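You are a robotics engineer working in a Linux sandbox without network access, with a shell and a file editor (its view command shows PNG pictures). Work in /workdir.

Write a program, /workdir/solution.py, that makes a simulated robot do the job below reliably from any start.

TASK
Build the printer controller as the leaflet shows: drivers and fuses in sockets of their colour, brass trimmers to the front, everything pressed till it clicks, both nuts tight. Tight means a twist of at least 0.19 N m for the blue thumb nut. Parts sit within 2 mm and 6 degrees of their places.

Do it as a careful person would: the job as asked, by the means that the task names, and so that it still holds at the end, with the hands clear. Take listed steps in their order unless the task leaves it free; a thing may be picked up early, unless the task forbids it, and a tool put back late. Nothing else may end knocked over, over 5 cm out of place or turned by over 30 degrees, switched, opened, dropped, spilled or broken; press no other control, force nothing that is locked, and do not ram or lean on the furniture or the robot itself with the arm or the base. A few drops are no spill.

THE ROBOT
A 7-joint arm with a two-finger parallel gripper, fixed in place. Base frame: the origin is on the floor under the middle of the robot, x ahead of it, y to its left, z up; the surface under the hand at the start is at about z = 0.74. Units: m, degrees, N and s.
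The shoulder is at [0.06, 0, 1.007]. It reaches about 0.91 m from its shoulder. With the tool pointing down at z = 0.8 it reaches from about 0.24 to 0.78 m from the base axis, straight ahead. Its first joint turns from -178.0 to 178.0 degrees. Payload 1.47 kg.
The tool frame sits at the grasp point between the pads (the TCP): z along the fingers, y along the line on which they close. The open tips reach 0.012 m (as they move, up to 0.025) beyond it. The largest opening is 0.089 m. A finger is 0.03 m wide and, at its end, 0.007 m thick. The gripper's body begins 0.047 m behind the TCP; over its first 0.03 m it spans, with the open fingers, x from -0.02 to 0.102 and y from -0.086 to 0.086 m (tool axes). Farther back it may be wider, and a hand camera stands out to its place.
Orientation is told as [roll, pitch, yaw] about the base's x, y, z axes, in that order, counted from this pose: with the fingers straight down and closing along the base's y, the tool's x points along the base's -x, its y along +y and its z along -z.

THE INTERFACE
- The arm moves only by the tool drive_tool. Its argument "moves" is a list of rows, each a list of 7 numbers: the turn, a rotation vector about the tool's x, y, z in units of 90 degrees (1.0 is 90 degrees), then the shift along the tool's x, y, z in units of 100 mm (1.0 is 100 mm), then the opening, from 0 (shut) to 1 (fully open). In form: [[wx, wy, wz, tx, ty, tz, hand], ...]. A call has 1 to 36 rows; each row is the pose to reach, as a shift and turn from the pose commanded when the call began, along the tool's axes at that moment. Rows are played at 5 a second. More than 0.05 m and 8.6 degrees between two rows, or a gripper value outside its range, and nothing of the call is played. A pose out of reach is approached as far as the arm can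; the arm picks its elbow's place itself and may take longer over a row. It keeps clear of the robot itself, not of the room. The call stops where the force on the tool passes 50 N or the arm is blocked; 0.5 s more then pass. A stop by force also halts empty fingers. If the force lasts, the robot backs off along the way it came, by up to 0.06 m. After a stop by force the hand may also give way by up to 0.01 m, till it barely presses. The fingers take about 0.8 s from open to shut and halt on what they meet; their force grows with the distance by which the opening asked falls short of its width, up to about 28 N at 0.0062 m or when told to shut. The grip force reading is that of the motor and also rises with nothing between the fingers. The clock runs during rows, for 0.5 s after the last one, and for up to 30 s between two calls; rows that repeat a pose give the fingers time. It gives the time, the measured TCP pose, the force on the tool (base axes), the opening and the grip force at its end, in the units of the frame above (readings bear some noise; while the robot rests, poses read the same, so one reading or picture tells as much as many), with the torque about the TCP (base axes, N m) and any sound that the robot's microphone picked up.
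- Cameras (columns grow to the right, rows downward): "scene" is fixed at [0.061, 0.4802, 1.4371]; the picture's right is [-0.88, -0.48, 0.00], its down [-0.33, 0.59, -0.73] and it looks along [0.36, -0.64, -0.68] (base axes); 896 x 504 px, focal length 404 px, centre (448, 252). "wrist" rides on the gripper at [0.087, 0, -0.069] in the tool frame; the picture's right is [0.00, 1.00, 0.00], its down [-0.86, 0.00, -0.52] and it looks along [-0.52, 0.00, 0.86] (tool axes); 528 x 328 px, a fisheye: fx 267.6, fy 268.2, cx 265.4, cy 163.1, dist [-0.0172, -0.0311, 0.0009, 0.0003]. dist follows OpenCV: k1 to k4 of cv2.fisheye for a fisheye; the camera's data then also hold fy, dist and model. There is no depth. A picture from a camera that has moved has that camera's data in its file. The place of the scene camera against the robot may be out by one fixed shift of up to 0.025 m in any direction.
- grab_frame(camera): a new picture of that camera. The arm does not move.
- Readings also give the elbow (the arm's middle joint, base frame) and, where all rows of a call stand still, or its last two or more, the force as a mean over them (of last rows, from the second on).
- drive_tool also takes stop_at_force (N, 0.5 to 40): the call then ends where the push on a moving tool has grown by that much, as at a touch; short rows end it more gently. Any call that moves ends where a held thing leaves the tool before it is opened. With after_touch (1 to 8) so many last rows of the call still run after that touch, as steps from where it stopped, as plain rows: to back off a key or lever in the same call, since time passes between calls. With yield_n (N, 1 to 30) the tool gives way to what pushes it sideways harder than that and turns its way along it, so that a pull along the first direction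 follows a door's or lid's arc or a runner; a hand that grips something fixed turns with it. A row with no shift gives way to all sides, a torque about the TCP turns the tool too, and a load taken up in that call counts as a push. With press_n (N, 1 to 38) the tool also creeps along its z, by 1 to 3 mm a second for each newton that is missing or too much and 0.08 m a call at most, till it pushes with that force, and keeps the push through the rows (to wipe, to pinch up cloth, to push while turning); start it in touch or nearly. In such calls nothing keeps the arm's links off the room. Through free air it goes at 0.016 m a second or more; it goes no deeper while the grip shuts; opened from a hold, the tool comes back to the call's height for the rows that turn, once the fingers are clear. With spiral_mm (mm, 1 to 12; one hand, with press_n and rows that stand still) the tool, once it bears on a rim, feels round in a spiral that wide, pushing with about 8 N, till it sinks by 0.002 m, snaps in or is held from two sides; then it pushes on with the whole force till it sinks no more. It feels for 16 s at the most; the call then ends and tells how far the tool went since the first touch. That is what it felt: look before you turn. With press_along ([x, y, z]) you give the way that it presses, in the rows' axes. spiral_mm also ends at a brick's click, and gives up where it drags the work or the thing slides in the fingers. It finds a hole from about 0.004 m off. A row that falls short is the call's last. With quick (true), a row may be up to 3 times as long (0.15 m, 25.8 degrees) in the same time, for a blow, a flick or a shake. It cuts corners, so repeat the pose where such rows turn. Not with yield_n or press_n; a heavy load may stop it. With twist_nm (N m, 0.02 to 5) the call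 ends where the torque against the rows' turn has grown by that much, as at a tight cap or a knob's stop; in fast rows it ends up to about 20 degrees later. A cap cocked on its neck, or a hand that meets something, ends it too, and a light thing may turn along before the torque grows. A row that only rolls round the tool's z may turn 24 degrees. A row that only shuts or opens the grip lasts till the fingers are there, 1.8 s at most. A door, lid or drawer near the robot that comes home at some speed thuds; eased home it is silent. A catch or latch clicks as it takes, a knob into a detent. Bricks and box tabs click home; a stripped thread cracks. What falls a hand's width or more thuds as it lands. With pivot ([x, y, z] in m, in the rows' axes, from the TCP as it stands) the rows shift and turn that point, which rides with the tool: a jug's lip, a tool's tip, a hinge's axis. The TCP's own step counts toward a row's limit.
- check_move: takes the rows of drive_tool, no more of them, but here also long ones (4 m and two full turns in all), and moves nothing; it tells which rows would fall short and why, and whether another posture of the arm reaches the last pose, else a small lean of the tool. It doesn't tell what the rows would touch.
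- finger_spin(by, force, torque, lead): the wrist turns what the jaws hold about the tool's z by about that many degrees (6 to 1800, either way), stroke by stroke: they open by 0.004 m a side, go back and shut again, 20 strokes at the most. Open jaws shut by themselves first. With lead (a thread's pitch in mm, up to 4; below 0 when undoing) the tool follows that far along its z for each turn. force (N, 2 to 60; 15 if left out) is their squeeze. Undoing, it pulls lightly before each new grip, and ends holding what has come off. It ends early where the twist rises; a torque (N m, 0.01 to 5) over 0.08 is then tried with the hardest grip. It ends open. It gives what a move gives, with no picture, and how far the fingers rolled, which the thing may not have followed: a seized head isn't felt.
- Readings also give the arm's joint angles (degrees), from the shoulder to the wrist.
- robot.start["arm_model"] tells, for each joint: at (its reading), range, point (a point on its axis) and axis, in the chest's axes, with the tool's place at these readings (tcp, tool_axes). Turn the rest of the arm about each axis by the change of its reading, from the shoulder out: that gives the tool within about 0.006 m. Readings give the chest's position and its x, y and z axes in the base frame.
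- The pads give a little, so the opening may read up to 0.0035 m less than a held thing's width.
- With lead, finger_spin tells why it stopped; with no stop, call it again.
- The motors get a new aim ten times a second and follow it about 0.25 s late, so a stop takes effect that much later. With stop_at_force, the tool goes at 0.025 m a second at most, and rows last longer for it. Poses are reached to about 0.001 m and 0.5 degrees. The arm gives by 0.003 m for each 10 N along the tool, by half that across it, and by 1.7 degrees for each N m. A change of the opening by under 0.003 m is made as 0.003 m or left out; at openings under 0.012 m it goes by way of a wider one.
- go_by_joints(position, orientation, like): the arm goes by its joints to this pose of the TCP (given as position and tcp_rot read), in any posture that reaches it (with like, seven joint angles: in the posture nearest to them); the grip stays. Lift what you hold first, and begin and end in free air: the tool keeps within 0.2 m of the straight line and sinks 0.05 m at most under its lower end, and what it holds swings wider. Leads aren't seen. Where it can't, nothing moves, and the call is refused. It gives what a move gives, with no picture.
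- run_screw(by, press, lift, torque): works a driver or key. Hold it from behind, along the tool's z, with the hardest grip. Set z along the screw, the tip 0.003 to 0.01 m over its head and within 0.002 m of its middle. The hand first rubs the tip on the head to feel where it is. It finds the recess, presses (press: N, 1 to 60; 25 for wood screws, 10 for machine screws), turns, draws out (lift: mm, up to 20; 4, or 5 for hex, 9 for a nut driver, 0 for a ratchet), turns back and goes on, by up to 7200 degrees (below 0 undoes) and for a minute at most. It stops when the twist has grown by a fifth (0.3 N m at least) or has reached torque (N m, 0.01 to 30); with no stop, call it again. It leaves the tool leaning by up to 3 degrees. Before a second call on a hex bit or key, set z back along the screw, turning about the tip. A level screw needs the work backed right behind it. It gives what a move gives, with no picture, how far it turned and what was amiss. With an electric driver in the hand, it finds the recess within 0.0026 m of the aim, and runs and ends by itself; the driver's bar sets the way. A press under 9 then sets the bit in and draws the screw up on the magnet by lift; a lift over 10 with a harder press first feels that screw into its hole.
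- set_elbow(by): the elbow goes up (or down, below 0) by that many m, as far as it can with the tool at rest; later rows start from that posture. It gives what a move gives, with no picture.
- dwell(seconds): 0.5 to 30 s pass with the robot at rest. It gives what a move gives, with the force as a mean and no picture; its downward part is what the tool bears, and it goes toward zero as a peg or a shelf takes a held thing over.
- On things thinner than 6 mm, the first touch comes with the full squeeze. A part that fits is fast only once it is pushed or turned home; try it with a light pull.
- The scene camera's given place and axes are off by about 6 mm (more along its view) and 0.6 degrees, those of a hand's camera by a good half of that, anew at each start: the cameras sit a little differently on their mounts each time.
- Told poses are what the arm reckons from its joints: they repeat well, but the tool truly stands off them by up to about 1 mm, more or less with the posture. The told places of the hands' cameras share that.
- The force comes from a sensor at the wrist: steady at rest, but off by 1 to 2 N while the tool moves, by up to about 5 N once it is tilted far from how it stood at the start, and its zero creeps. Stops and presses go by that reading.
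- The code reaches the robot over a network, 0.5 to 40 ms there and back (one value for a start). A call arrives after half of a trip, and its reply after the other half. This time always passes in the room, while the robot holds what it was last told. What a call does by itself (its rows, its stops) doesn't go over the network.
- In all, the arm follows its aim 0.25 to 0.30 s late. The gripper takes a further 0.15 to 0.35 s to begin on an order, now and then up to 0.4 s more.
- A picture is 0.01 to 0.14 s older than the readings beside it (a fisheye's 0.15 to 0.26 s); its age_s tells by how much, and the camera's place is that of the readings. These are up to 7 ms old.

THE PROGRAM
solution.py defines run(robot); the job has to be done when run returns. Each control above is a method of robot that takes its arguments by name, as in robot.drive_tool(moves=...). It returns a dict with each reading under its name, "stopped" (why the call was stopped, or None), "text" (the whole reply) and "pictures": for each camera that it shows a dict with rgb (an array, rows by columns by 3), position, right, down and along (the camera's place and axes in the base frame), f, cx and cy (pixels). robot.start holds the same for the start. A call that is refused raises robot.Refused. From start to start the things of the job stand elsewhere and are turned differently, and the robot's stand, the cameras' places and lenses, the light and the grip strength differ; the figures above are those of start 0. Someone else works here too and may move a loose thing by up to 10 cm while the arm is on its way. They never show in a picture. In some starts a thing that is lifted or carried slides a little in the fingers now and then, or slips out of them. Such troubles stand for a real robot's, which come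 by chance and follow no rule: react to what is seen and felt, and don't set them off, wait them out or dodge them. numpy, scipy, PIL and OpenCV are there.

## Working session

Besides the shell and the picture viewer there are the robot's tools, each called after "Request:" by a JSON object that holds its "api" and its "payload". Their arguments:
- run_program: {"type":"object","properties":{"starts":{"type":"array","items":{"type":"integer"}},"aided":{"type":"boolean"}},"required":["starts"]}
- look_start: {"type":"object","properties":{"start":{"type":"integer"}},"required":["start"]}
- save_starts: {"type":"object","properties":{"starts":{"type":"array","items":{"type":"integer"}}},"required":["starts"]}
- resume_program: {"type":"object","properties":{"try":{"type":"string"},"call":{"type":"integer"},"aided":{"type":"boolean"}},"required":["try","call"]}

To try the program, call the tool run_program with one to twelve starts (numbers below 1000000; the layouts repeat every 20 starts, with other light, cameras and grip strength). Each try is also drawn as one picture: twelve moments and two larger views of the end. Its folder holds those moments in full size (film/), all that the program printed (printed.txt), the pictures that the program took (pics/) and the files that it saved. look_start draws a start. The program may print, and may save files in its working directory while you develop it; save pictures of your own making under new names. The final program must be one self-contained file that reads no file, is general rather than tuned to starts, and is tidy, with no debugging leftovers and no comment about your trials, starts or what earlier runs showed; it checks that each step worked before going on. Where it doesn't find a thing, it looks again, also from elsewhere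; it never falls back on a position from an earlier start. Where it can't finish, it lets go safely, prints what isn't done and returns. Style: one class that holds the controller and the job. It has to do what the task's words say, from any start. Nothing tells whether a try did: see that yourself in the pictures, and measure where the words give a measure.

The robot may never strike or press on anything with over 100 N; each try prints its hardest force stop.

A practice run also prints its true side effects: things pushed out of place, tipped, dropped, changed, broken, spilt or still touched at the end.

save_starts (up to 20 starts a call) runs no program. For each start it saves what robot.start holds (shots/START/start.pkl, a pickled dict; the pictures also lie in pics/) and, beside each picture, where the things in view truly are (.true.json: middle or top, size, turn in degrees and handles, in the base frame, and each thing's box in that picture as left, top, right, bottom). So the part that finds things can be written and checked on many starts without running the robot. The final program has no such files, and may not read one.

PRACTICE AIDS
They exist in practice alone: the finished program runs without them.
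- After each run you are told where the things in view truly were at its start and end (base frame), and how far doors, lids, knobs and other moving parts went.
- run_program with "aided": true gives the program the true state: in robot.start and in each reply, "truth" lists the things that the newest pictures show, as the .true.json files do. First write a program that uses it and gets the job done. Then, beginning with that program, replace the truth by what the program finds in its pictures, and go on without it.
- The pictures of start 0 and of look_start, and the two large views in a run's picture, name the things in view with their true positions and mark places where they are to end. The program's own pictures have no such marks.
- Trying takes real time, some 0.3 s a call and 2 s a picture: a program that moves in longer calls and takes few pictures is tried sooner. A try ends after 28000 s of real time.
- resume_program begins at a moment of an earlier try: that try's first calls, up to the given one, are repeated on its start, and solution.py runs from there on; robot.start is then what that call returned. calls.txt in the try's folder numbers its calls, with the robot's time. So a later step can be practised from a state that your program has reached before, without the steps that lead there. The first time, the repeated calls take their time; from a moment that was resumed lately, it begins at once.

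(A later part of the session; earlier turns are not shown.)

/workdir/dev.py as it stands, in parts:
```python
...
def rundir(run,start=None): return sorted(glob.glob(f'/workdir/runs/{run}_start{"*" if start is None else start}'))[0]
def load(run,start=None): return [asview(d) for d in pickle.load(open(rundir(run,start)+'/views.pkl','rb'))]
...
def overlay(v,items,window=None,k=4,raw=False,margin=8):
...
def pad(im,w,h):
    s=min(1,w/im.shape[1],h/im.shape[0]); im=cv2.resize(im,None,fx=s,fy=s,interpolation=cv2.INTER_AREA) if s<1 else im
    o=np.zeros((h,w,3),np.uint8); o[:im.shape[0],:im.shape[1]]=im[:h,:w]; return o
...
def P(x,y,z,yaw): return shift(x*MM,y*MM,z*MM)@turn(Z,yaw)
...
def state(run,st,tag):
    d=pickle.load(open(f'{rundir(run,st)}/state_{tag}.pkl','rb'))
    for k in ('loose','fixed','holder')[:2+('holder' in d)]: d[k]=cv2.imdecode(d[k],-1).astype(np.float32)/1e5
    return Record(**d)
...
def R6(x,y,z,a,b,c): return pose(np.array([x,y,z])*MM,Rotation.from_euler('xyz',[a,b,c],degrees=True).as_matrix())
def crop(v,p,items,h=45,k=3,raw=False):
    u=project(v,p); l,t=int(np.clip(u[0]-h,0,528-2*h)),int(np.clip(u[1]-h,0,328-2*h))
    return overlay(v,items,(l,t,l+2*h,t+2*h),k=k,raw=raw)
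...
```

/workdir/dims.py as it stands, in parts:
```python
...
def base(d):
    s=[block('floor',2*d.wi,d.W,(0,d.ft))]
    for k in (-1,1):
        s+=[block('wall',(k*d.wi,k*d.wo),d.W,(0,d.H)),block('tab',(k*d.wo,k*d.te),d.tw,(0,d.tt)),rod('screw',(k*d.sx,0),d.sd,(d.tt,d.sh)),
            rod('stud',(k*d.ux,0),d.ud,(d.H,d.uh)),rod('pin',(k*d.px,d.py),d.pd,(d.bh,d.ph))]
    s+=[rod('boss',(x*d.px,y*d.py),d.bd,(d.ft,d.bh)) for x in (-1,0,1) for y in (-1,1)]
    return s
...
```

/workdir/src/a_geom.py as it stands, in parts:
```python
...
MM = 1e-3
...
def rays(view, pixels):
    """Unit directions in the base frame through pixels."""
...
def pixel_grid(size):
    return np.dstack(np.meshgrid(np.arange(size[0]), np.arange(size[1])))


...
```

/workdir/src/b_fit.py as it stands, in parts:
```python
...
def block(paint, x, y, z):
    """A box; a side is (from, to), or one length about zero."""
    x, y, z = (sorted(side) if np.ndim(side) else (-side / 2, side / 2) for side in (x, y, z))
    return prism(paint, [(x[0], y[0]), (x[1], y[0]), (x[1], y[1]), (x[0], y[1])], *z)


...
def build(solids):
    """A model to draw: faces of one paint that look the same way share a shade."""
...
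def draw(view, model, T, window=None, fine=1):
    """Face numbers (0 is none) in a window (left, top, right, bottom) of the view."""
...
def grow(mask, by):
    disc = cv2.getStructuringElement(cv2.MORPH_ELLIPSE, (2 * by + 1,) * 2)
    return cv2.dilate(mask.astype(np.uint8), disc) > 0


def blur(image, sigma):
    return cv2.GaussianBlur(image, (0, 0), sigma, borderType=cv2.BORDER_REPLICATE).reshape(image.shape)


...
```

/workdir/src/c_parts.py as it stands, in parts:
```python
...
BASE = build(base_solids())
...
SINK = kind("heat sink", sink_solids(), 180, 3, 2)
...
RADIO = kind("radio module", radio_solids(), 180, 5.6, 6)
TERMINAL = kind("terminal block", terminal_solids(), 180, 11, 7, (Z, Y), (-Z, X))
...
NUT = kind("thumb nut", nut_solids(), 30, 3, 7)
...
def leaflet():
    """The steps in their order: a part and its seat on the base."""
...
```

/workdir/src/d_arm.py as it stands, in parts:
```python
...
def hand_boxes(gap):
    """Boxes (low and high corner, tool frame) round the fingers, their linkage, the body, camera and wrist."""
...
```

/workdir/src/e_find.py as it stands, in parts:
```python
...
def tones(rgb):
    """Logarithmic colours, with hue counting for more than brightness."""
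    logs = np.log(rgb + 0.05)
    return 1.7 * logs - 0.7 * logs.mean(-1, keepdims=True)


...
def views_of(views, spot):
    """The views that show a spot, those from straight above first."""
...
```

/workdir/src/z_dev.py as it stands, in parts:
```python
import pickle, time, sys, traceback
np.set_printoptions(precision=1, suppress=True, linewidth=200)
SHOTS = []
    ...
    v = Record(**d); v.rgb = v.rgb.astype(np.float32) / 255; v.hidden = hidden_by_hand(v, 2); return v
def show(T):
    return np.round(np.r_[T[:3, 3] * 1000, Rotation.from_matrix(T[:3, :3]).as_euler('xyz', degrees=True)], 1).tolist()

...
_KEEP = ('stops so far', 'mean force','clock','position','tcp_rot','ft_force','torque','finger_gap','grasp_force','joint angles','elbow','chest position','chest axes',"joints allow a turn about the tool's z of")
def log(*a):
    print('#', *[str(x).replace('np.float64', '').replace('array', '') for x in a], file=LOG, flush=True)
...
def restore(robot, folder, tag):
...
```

View /workdir/runs/027_start22/film.png

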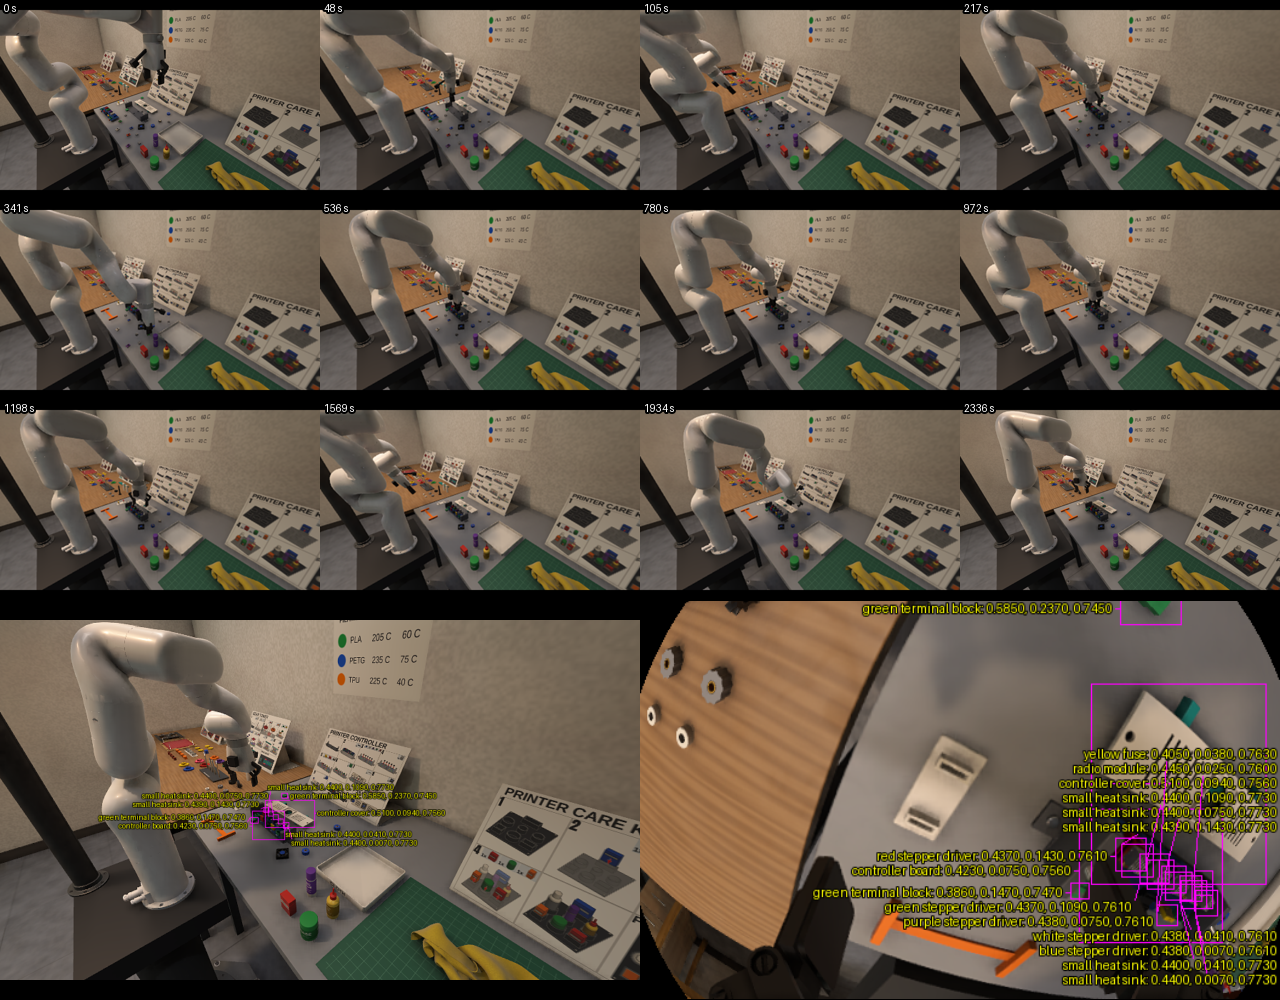

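```bash
cd /workdir && ./lg 027 22 1024 1045 300; ./lg 027 22 650 668 330
```

```text
1025 travel<take 22 485.9 -121.2 876.5 [0.3, -0.2, 49.5] F [-0.5, 0.0, 0.4] g 30.0 q7 114
1026 travel<take 3 486.6 -120.9 796.2 [0.4, -0.2, 43.1] F [-0.3, 0.1, -0.2] g 30.0 q7 119
# hover ([486.7, -120.4, 740.0, 0.0, -0.0, 43.3], (0.76), 'off', ([0.2, 0.5]))
1029 settle<take 1 486.4 -120.6 795.4 [-0.3, 0.2, 43.2] F [-0.3, 0.0, 0.2] g 30.0 q7 120
1031 creep<take 13 5 487.2 -119.7 770.9 [-0.1, -0.2, 43.7] F [-0.3, 0.0, -0.2] g 30.0 q7 118
# short -0.0
1033 set_gap<take 3 487.2 -119.8 771.1 [-0.1, -0.2, 43.7] F [-0.3, -0.1, -0.2] g 20.4 q7 118
1034 lift<take 5 487.1 -120.1 783.3 [-0.2, -0.3, 43.6] F [-0.1, -0.2, 0.2] g 20.4 q7 118
1036 travel<offer 22 430.3 39.9 835.6 [0.1, -0.2, 149.9] F [0.1, 0.3, 0.0] g 0.0 q7 35 stopped in row 21: the held thing left the tool; the commanded pose is now the measured one
# travel failed False
1038 mend_posture<travel 6 477.4 44.6 960.0 [0.1, -0.1, 149.8] F [-0.6, -0.1, 0.0] g 0.0 q7 35
# mend [  0.  -9.   6. 128.   1.  61.  36.]
1039 mend_posture<travel go_by_joints [0.4775828925032043, 0.044994754012632594, 0.96] [np.float64(6.14992003519002), -15, 0, 130, 0, 60, np.float64(36.24974550204331)] [0, 0, np.float64(149.9001745331467)] 477.3 44.7 959.7 [0.1, -0.2, 149.8] F [-0.5, -0.1, -0.1] g 0.0 q7 35
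# mended [  0.  -9.   6. 128.   1.  61.  36.] ((0.0005068610226997014), (0.24494886546361025))
1042 travel<offer 10 405.5 75.1 804.6 [0.1, 0.2, -179.8] F [-0.2, -0.4, 0.1] g 0.0 q7 11
# truth in hand [-38.6  50.2 -19.7] tilt 90 yaw 1
# TROUBLE radio module it slipped out of the fingers
# hover ([527.5, -162.8, 740.0, 0.0, 0.0, 118.4], (0.81), 'off', ([0. , 0.4]))
651 settle<take 1 527.4 -162.4 791.4 [0.2, 0.0, 28.8] F [-0.7, -0.8, 0.4] g 23.2 q7 124
653 settle<take 1 526.7 -163.2 792.6 [-0.2, -0.2, 28.3] F [-0.4, -0.4, -0.2] g 23.2 q7 125
655 creep<take 13 5 527.7 -162.7 767.5 [0.1, 0.5, 28.3] F [-0.4, -0.5, 0.0] g 23.2 q7 124
# short -0.8
657 set_gap<take 3 528.0 -162.7 767.7 [0.1, 0.5, 28.3] F [-0.5, -0.4, 0.1] g 12.7 q7 124
658 lift<take 5 527.5 -162.7 779.9 [0.1, 0.5, 28.3] F [-0.4, -0.6, -0.3] g 12.7 q7 125
660 travel<offer 22 451.4 57.0 876.2 [0.1, 0.1, 165.7] F [-0.6, -0.5, 0.1] g 12.7 q7 23
661 travel<offer 4 438.5 75.6 807.9 [0.1, 0.0, -180.0] F [-0.6, -0.6, 0.0] g 12.7 q7 11
# truth in hand [-0.1 -0.4 -2.1] tilt 0 yaw -180
# in hand 0.7 2.29 [-1.2  0.2 -0. ] [-0.1  0.   0. ] gap 0.0
# in hand 0.69 2.18 [-0.1  0.2 -1.4] [-0.1  1.1 -0. ] gap 0.0
664 settle<offer 1 439.1 74.8 808.0 [0.1, 0.1, 179.9] F [-0.7, -0.7, -0.1] g 12.7 q7 11
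666 creep<feel 19 4 439.8 74.8 798.3 [0.1, 0.1, 179.9] F [-0.4, -1.0, 1.8] g 12.7 q7 11 stopped in row 12: TOUCH
# touched [0.3 0.7 4.2] seat yaw in tool 90
667 press<insert 6 7 440.1 75.1 798.1 [0.1, 0.3, 179.9] F [-0.5, -1.0, 6.4] g 12.7 q7 11
# offered [-0.  1.  4.]
668 press<insert 6 10 3 439.4 74.1 798.0 [-0.1, 0.5, -178.6] F [0.4, -0.4, 7.2] g 12.7 q7 9 the tool went since the first touch: [-0.0007, -0.0009, 0.0]
# spiralled [1.  0.3 3.9]
# TROUBLE heat sink it did not go into its place
```

```bash
cd /workdir && for s in 21 25 28 29; do echo "== $s"; ./nt 027 $s "" 170 | grep -B5 -A2 "^TROUBLE" | grep -v "^ranked\|^offered\|^pressed\|^touched\|in hand"; done | cut -c1-150
```

```text
== 21
==== checkpoint 9 call 482 real 447 sim 262
inspect heat sink [613.3 312.4 740.5 0.2 -2.5 54.0] 0.87 0.78 True
grip heat sink [0.0 -0.0 28.3 180.0 0.0 0.0] cost 0 w 13.0 gap 23.0 share 0.67 skew 0 -13 direct
hover [614.0 312.4 740.0 -0.0 -0.0 52.0] 0.16 'off' [1.2 0.5]
TROUBLE heat sink it is no longer where it was
inspect heat sink [613.1 312.1 739.8 -0.0 -1.5 54.0] 0.84 0.76 True
--
inspect heat sink [575.2 202.6 752.6 154.5 6.7 67.5] 0.48 0.64 True
grip heat sink [-2.2 8.0 -10.9 -25.7 -6.0 -177.1] cost 330 w 16.7 gap 26.7 share 1.0 skew 0 -12 
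hover [574.9 203.1 752.6 154.5 6.7 64.2] 0.15 'off' [-0.3 0.5]
TROUBLE heat sink it is no longer where it was
inspect heat sink [575.1 202.4 752.5 171.3 -22.7 -18.2] 0.49 0.47 True
--
inspect terminal block [553.3 93.2 743.0 92.3 0.4 -120.2] 0.63 0.85 True
grip terminal block [-0.1 21.0 29.7 -180.0 32.3 90.4] cost 1781 w 21.1 gap 31.1 share 0 skew 0 0 slanted 
hover [555.5 92.3 743.0 92.3 0.4 -119.3] 0.84 'off' [2.2 -0.9]
slant touch 3.591794596316702
short 4.6
TROUBLE terminal block a finger met something
inspect terminal block [553.2 93.3 744.4 91.6 1.3 -119.7] 0.62 0.84 True
--
hover [555.3 92.3 745.5 90.0 -0.0 -120.5] 0.84 'off' [1.8 -0.6]
slant touch 0.16072601012545817
short 1.4
put down [516.6 167.2 740.1 -0.0 -0.5 -45.0] cost -999 touch 0.5
inspect terminal block [517.5 168.1 739.9 0.5 -0.3 135.8] 0.85 0.92 True
TROUBLE terminal block no grip on it suits its seat
inspect terminal block [517.4 168.4 740.5 0.5 -0.2 136.1] 0.84 0.92 True
--
==== checkpoint 19 call 1357 real 1362 sim 807
inspect thumb nut [657.4 351.1 734.9 0.1 -0.6 7.6] 0.78 0.89 True
grip thumb nut [0.0 0.0 31.4 180.0 0.0 120.0] cost 796 w 24.3 gap 34.3 share 0.44 skew 0 -3 
hover [660.3 348.3 734.9 0.1 -0.6 5.9] 0.75 'off' [2.9 -2.8]
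TROUBLE thumb nut it is no longer where it was
inspect thumb nut [657.4 351.6 735.6 0.8 -0.9 20.9] 0.76 0.86 True
grip thumb nut [0.0 0.0 30.9 180.0 0.0 -120.0] cost 590 w 24.3 gap 34.3 share 0.49 skew 0 -3 
hover [657.6 355.6 735.6 0.8 -0.9 14.0] 0.63 'off' [0.3 4. ]
TROUBLE thumb nut it is no longer where it was
inspect thumb nut [657.1 350.9 740.9 -2.1 -0.3 -12.9] 0.6 0.87 True
== 25
inspect radio module [526.8 3.3 739.8 0.4 -1.2 87.0] 0.85 0.78 True
grip radio module [0.0 0.0 30.9 180.0 0.0 180.0] cost 777 w 20.3 gap 30.3 share 0.39 skew 0 -15 direct
hover [527.1 3.2 740.0 0.0 -0.0 86.9] 0.9 'off' [0.3 0.1]
short 6.3
TROUBLE radio module a finger met something
inspect radio module [526.7 2.9 739.6 -0.1 -0.8 87.1] 0.85 0.79 True
grip radio module [0.0 -0.0 30.9 180.0 0.0 0.0] cost 777 w 20.3 gap 30.3 share 0.39 skew 0 -15 direct
hover [526.9 2.4 740.0 -0.0 -0.0 86.7] 0.6 'off' [0.2 -0.3]
short 6.5
TROUBLE radio module a finger met something
inspect radio module [527.0 3.1 739.5 0.7 0.5 87.0] 0.8 0.84 True
grip radio module [1.3 -0.0 30.3 180.0 -12.0 180.0] cost 800 w 20.3 gap 30.3 share 0.46 skew 0 -15 
hover [526.9 3.1 739.9 0.0 0.0 86.8] 0.91 'off' [-0.2 -0. ]
short 6.5
TROUBLE radio module a finger met something
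inspect radio module [526.8 3.1 740.1 0.3 0.2 87.3] 0.85 0.81 True
== 28
inspect heat sink [162.9 558.8 737.5 -0.5 -0.9 99.3] 0.78 0.63 True
grip heat sink [0.0 4.0 29.0 180.0 0.0 90.0] cost 107 w 13.0 gap 23.0 share 0.6 skew 0 -13 direct
hover [164.0 559.7 737.5 -0.5 -0.9 100.4] 0.76 'off' [1.1 0.9]
short 3.1
TROUBLE heat sink a finger met something
inspect heat sink [163.4 559.2 739.1 0.6 1.2 99.1] 0.89 0.69 True
== 29
==== checkpoint 14 call 766 real 783 sim 475
inspect terminal block [376.4 458.5 746.0 89.7 -0.9 -80.3] 0.74 0.88 True
grip terminal block [0.0 23.1 15.8 180.0 -78.0 -90.0] cost 372 w 21.0 gap 31.0 share 0.63 skew 0 -13 
hover [376.7 458.6 745.6 90.0 -0.0 -80.5] 0.35 'off' [0.4 0. ]
TROUBLE terminal block it is no longer where it was
inspect terminal block [376.6 458.7 746.5 90.2 0.7 -80.8] 0.7 0.89 True
```

```bash
cd /workdir && cat >> dev.py <<'E'
def sheet(ims,cols=3,w=None,h=None,name='a'):
    w=w or max(i.shape[1] for i in ims); h=h or max(i.shape[0] for i in ims)
    ims=[pad(i,w,h) for i in ims]
    while len(ims)%cols: ims.append(ims[0]*0)
    cv2.imwrite(f'/workdir/v/{name}.png',np.vstack([np.hstack(ims[i:i+cols]) for i in range(0,len(ims),cols)]))
def builder(run,st,tag):
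    g={}; os.chdir('/tmp'); exec(open('/workdir/src/z_dev.py').read().replace("def show(","def _show(").replace('def log(','def _log(').replace('np.set_printoptions','dict'),globals()); os.chdir('/workdir')
    return restore(None,rundir(run,st),tag)
E
cat > t.py <<'E'
from dev import *
ims=[]
vs=[v for v in load('027',25) if v.step==13]
T=P(526.8,3.1,740,87)
for v in vs[:3]: ims.append(crop(v,T[:3,3],[(RADIO.model,T)],h=80,k=2,raw=True))
vs=[v for v in load('027',21) if v.step==19]
T=P(657.2,351,740,0)
for v in vs[:3]: ims.append(crop(v,T[:3,3],[(NUT.model,T)],h=40,k=4)); print(show(v.camera))
vs=[v for v in load('027',21) if v.step==9]
T=P(613.2,312.2,740,54)
for v in vs[:3]: ims.append(crop(v,T[:3,3],[(SINK.model,T)],h=40,k=4)); print(show(v.camera))
vs=[v for v in load('027',29) if v.step==14]
T=R6(376.7,458.6,745.6,90.0,-0.0,-80.5)
for v in vs[:3]: ims.append(crop(v,T[:3,3],[(TERMINAL.model,T)],h=80,k=2)); print(show(v.camera))
sheet(ims,6)
E
python3 t.py
```

```text
[657.1, 366.5, 905.5, 168.7, -0.0, -0.2]
[671.8, 350.1, 905.7, 168.8, 0.2, -90.1]
[608.5, 417.1, 852.9, 148.5, -0.5, 37.6]
[673.7, 277.3, 889.0, 148.5, -0.2, -120.2]
[650.0, 371.1, 890.5, 148.7, 0.0, -30.3]
[662.0, 377.0, 855.4, 148.8, 0.2, -35.8]
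[424.5, 490.9, 890.6, 148.7, -0.1, -60.1]
[400.2, 397.3, 889.6, 148.5, 0.1, -149.8]
[260.6, 440.9, 854.4, 136.8, 0.1, 99.6]
```

View /workdir/v/a.png

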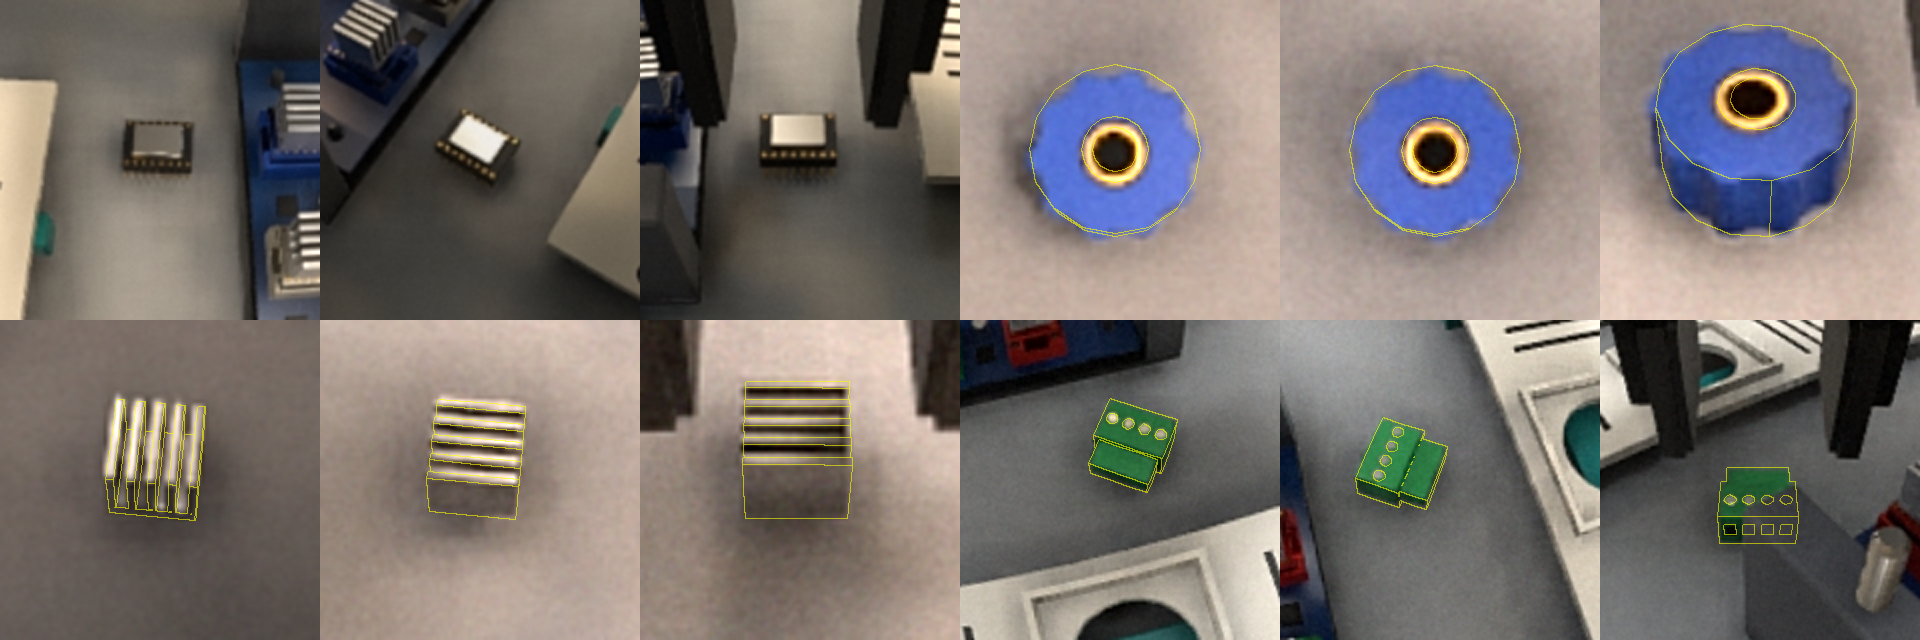

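```bash
cd /workdir && cat > t.py <<'E'
from dev import *
ims=[]
vs=load('027',21)
for v in ([v for v in vs if v.step==9][2],[v for v in vs if v.step==0][10]):
    m=build([block('steel',(l[0]/MM,h[0]/MM),(l[1]/MM,h[1]/MM),(l[2]/MM,h[2]/MM)) for l,h in hand_boxes(v.gap)[:8]])
    print(v.gap)
    v.rgb=v.rgb**0.5
    ims.append(overlay(v,[(m,v.tool)],(84,180,444,328),k=4))
sheet(ims,1)
E
python3 t.py; ./nt 027 25 13 | grep -m4 "^grip"
```

```text
0.0227
0.0888
grip radio module [0.0 0.0 30.9 180.0 0.0 180.0] cost 777 w 20.3 gap 30.3 share 0.39 skew 0 -15 direct
grip radio module [0.0 -0.0 30.9 180.0 0.0 0.0] cost 777 w 20.3 gap 30.3 share 0.39 skew 0 -15 direct
grip radio module [1.3 -0.0 30.3 180.0 -12.0 180.0] cost 800 w 20.3 gap 30.3 share 0.46 skew 0 -15 
grip radio module [1.3 -0.0 30.3 180.0 12.0 0.0] cost 800 w 20.3 gap 30.3 share 0.46 skew 0 -15 
```

View /workdir/v/a.png

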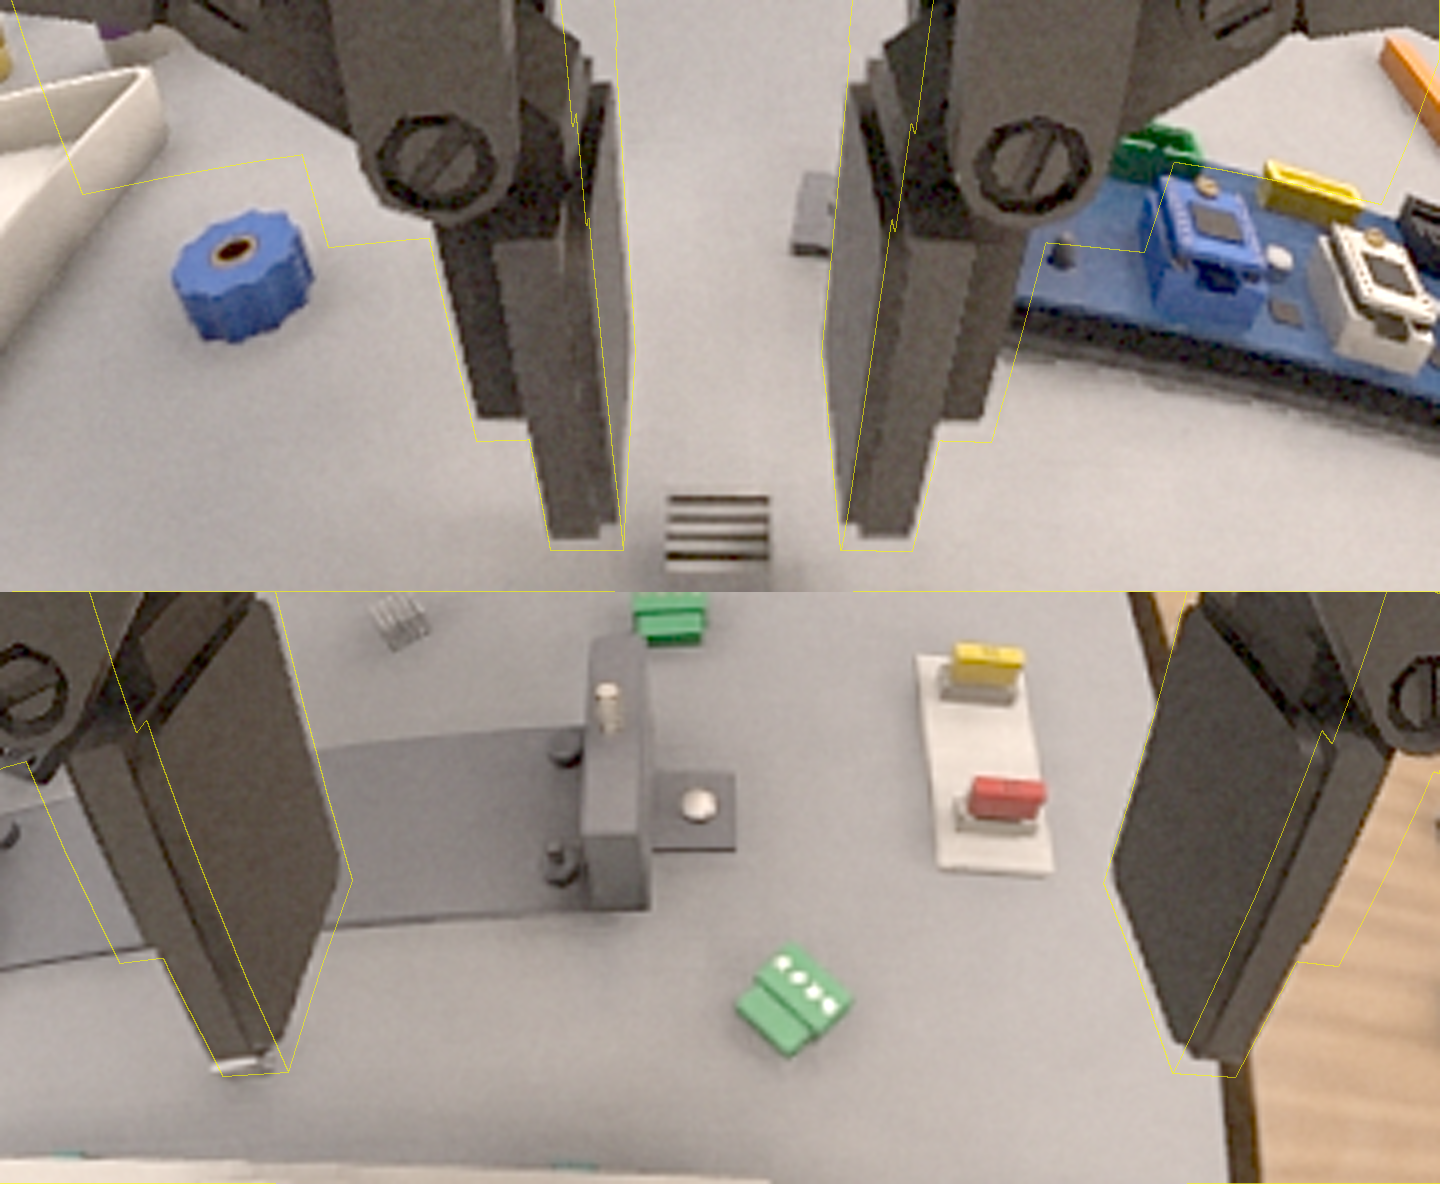

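```bash
cd /workdir && awk '/checkpoint 13/{on=1} /checkpoint 14/{on=0} on' runs/027_start25/log.txt | grep "creep<take\|set_gap<take\|^# hover\|put down" | cut -c1-170; cat > t.py <<'E'
from dev import *
ims=[]
vs=[v for v in load('027',25) if v.step==13 and 'take' in v.name]
for v in vs[:2]:
    v.rgb=v.rgb**0.6
    ims.append(overlay(v,[],(84,100,444,328),k=2))
for t in vs[0].truth: 
    if np.linalg.norm(np.array(t['centre'][:2])-(0.527,0.003))<0.13: print(t['name'],t['centre'],t['size'],t['yaw'],t['foot_top_z'])
sheet(ims,2)
E
python3 t.py
```

```text
# hover ([527.1, 3.2, 740.0, 0.0, -0.0, 86.9], (0.9), 'off', ([0.3, 0.1]))
655 creep<take 13 5 526.7 3.3 777.2 [0.1, -0.1, 86.6] F [0.0, -0.4, 1.0] g 29.9 q7 89 stopped in row 13: TOUCH
# hover ([526.9, 2.4, 740.0, -0.0, -0.0, 86.7], (0.6), 'off', ([ 0.2, -0.3]))
675 creep<take 13 5 526.6 2.7 777.4 [0.1, 0.0, -93.3] F [0.0, -0.3, 0.7] g 29.9 q7 -84 stopped in row 12: TOUCH
# hover ([526.9, 3.1, 739.9, 0.0, 0.0, 86.8], (0.91), 'off', ([-0.2, -0. ]))
697 creep<take 13 5 527.0 4.6 776.8 [0.5, 12.1, 87.1] F [-0.5, -0.1, 1.3] g 29.9 q7 107 stopped in row 12: TOUCH
# hover ([526.9, 2.1, 740.0, 0.0, -0.0, 87.5], (0.58), 'off', ([ 0.1, -1. ]))
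721 creep<take 13 5 527.1 3.1 770.2 [0.3, -12.2, -92.3] F [0.0, -0.1, -0.1] g 29.6 q7 -65
723 set_gap<take 3 527.2 3.2 770.4 [0.3, -12.1, -92.8] F [0.0, -0.2, 0.1] g 20.4 q7 -65
# put down [424.6, -118.7, 740.0, 0.0, -0.0, -15.0] cost -933 touch 0.4
# hover ([424.5, -118.1, 740.0, 0.0, 0.0, 164.1], (0.82), 'off', ([-0.2, -0. ]))
747 creep<take 13 5 424.6 -118.0 770.9 [0.1, -0.1, 163.8] F [0.0, -0.3, 0.1] g 29.6 q7 -4
749 set_gap<take 3 424.5 -118.0 770.9 [0.0, -0.1, 163.8] F [-0.1, -0.2, 0.2] g 20.4 q7 -4
controller cover [0.594, 0.098, 0.756] [0.23, 0.058, 0.008] -93.0 [0.752, 0.76]
controller board [0.473, 0.075, 0.756] [0.2, 0.058, 0.011] -90.0 [0.751, 0.762]
green stepper driver [0.488, 0.109, 0.761] [0.015, 0.02, 0.012] -90.0 [0.755, 0.767]
purple stepper driver [0.488, 0.075, 0.761] [0.015, 0.02, 0.012] -90.0 [0.755, 0.767]
white stepper driver [0.488, 0.041, 0.761] [0.015, 0.02, 0.012] -90.0 [0.755, 0.767]
blue stepper driver [0.488, 0.007, 0.761] [0.015, 0.02, 0.012] -90.0 [0.755, 0.767]
small heat sink [0.49, 0.007, 0.773] [0.013, 0.013, 0.012] -91.0 [0.767, 0.779]
small heat sink [0.49, 0.109, 0.773] [0.013, 0.013, 0.012] 90.0 [0.767, 0.779]
small heat sink [0.49, 0.041, 0.773] [0.013, 0.013, 0.012] -91.0 [0.767, 0.779]
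radio module [0.528, 0.003, 0.747] [0.02, 0.015, 0.013] -2.0 [0.74, 0.753]
yellow fuse [0.455, 0.037, 0.763] [0.019, 0.005, 0.019] -90.0 [0.754, 0.773]
```

View /workdir/v/a.png

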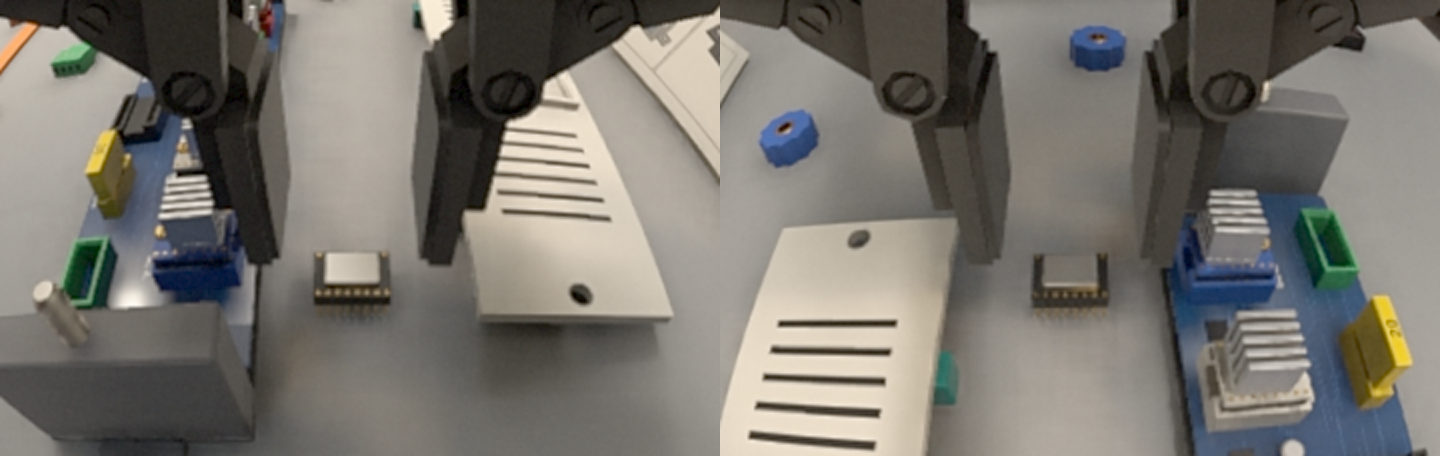

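```bash
cd /workdir
cat > t.py <<'E'
from dev import *
st=state('027',22,13); base=st.base
vs=[v for v in load('027',22) if v.step==13]
p=np.array([0.445,0.025,0.76])
vs=sorted([v for v in views_of(vs,p)],key=lambda v:np.linalg.norm(v.camera[:3,3]-p))[:4]
items=[(BASE,base)]+[(part.model,base@seat) for part,seat in leaflet()[:13]]
def depth_of(view,model,T,faces,ray):
    eye=view.camera[:3,3]
    normals=np.r_[[Z],model.normal@T[:3,:3].T]
    gaps=np.r_[0,model.offset+normals[1:]@(T[:3,3]-eye)]
    return np.where(faces>0,gaps[faces]/np.minimum((ray*normals[faces]).sum(-1),-1e-3),9)
ims=[]
for v in vs:
    t=time.time()
    ray=rays(v,pixel_grid(v.size)); near=np.full(ray.shape[:2],8.); lab=np.zeros(ray.shape[:2],int); n=0
    for m,T in items:
        f=draw(v,m,T); d=depth_of(v,m,T,f,ray); up=d<near
        lab[up]=n+m.shade[f][up]; near[up]=d[up]; n+=m.shade.max()+1
    I=v.rgb; B=np.zeros_like(I)
    for l in np.unique(lab):
        here=lab==l; ok=here&~v.hidden
        if l==0: ok&=grow(lab>0,10)
        B[here]=np.median(I[ok if ok.any() else here],axis=0)
    B=blur(B,0.85); print(time.time()-t,np.linalg.norm(v.camera[:3,3]-p))
    tI,tB=tones(I),tones(B)
    E=np.min([((tI-np.roll(tB,(a,b),(0,1)))**2).sum(2) for a in (-1,0,1) for b in (-1,0,1)],0)**.5
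    for im in (I,B,np.dstack([E]*3)/2):
        w=Record(**{**vars(v),'rgb':im.astype(np.float32)}); ims.append(crop(w,p,[],h=75,k=3))
sheet([ims[i*3+j] for j in range(3) for i in range(4)],4)
E
python3 t.py
```

```text
0.13179469108581543 0.13169794899543602
0.1319286823272705 0.13787872733083908
0.12916111946105957 0.14193048175969467
0.19460129737854004 0.14271967685974007
```

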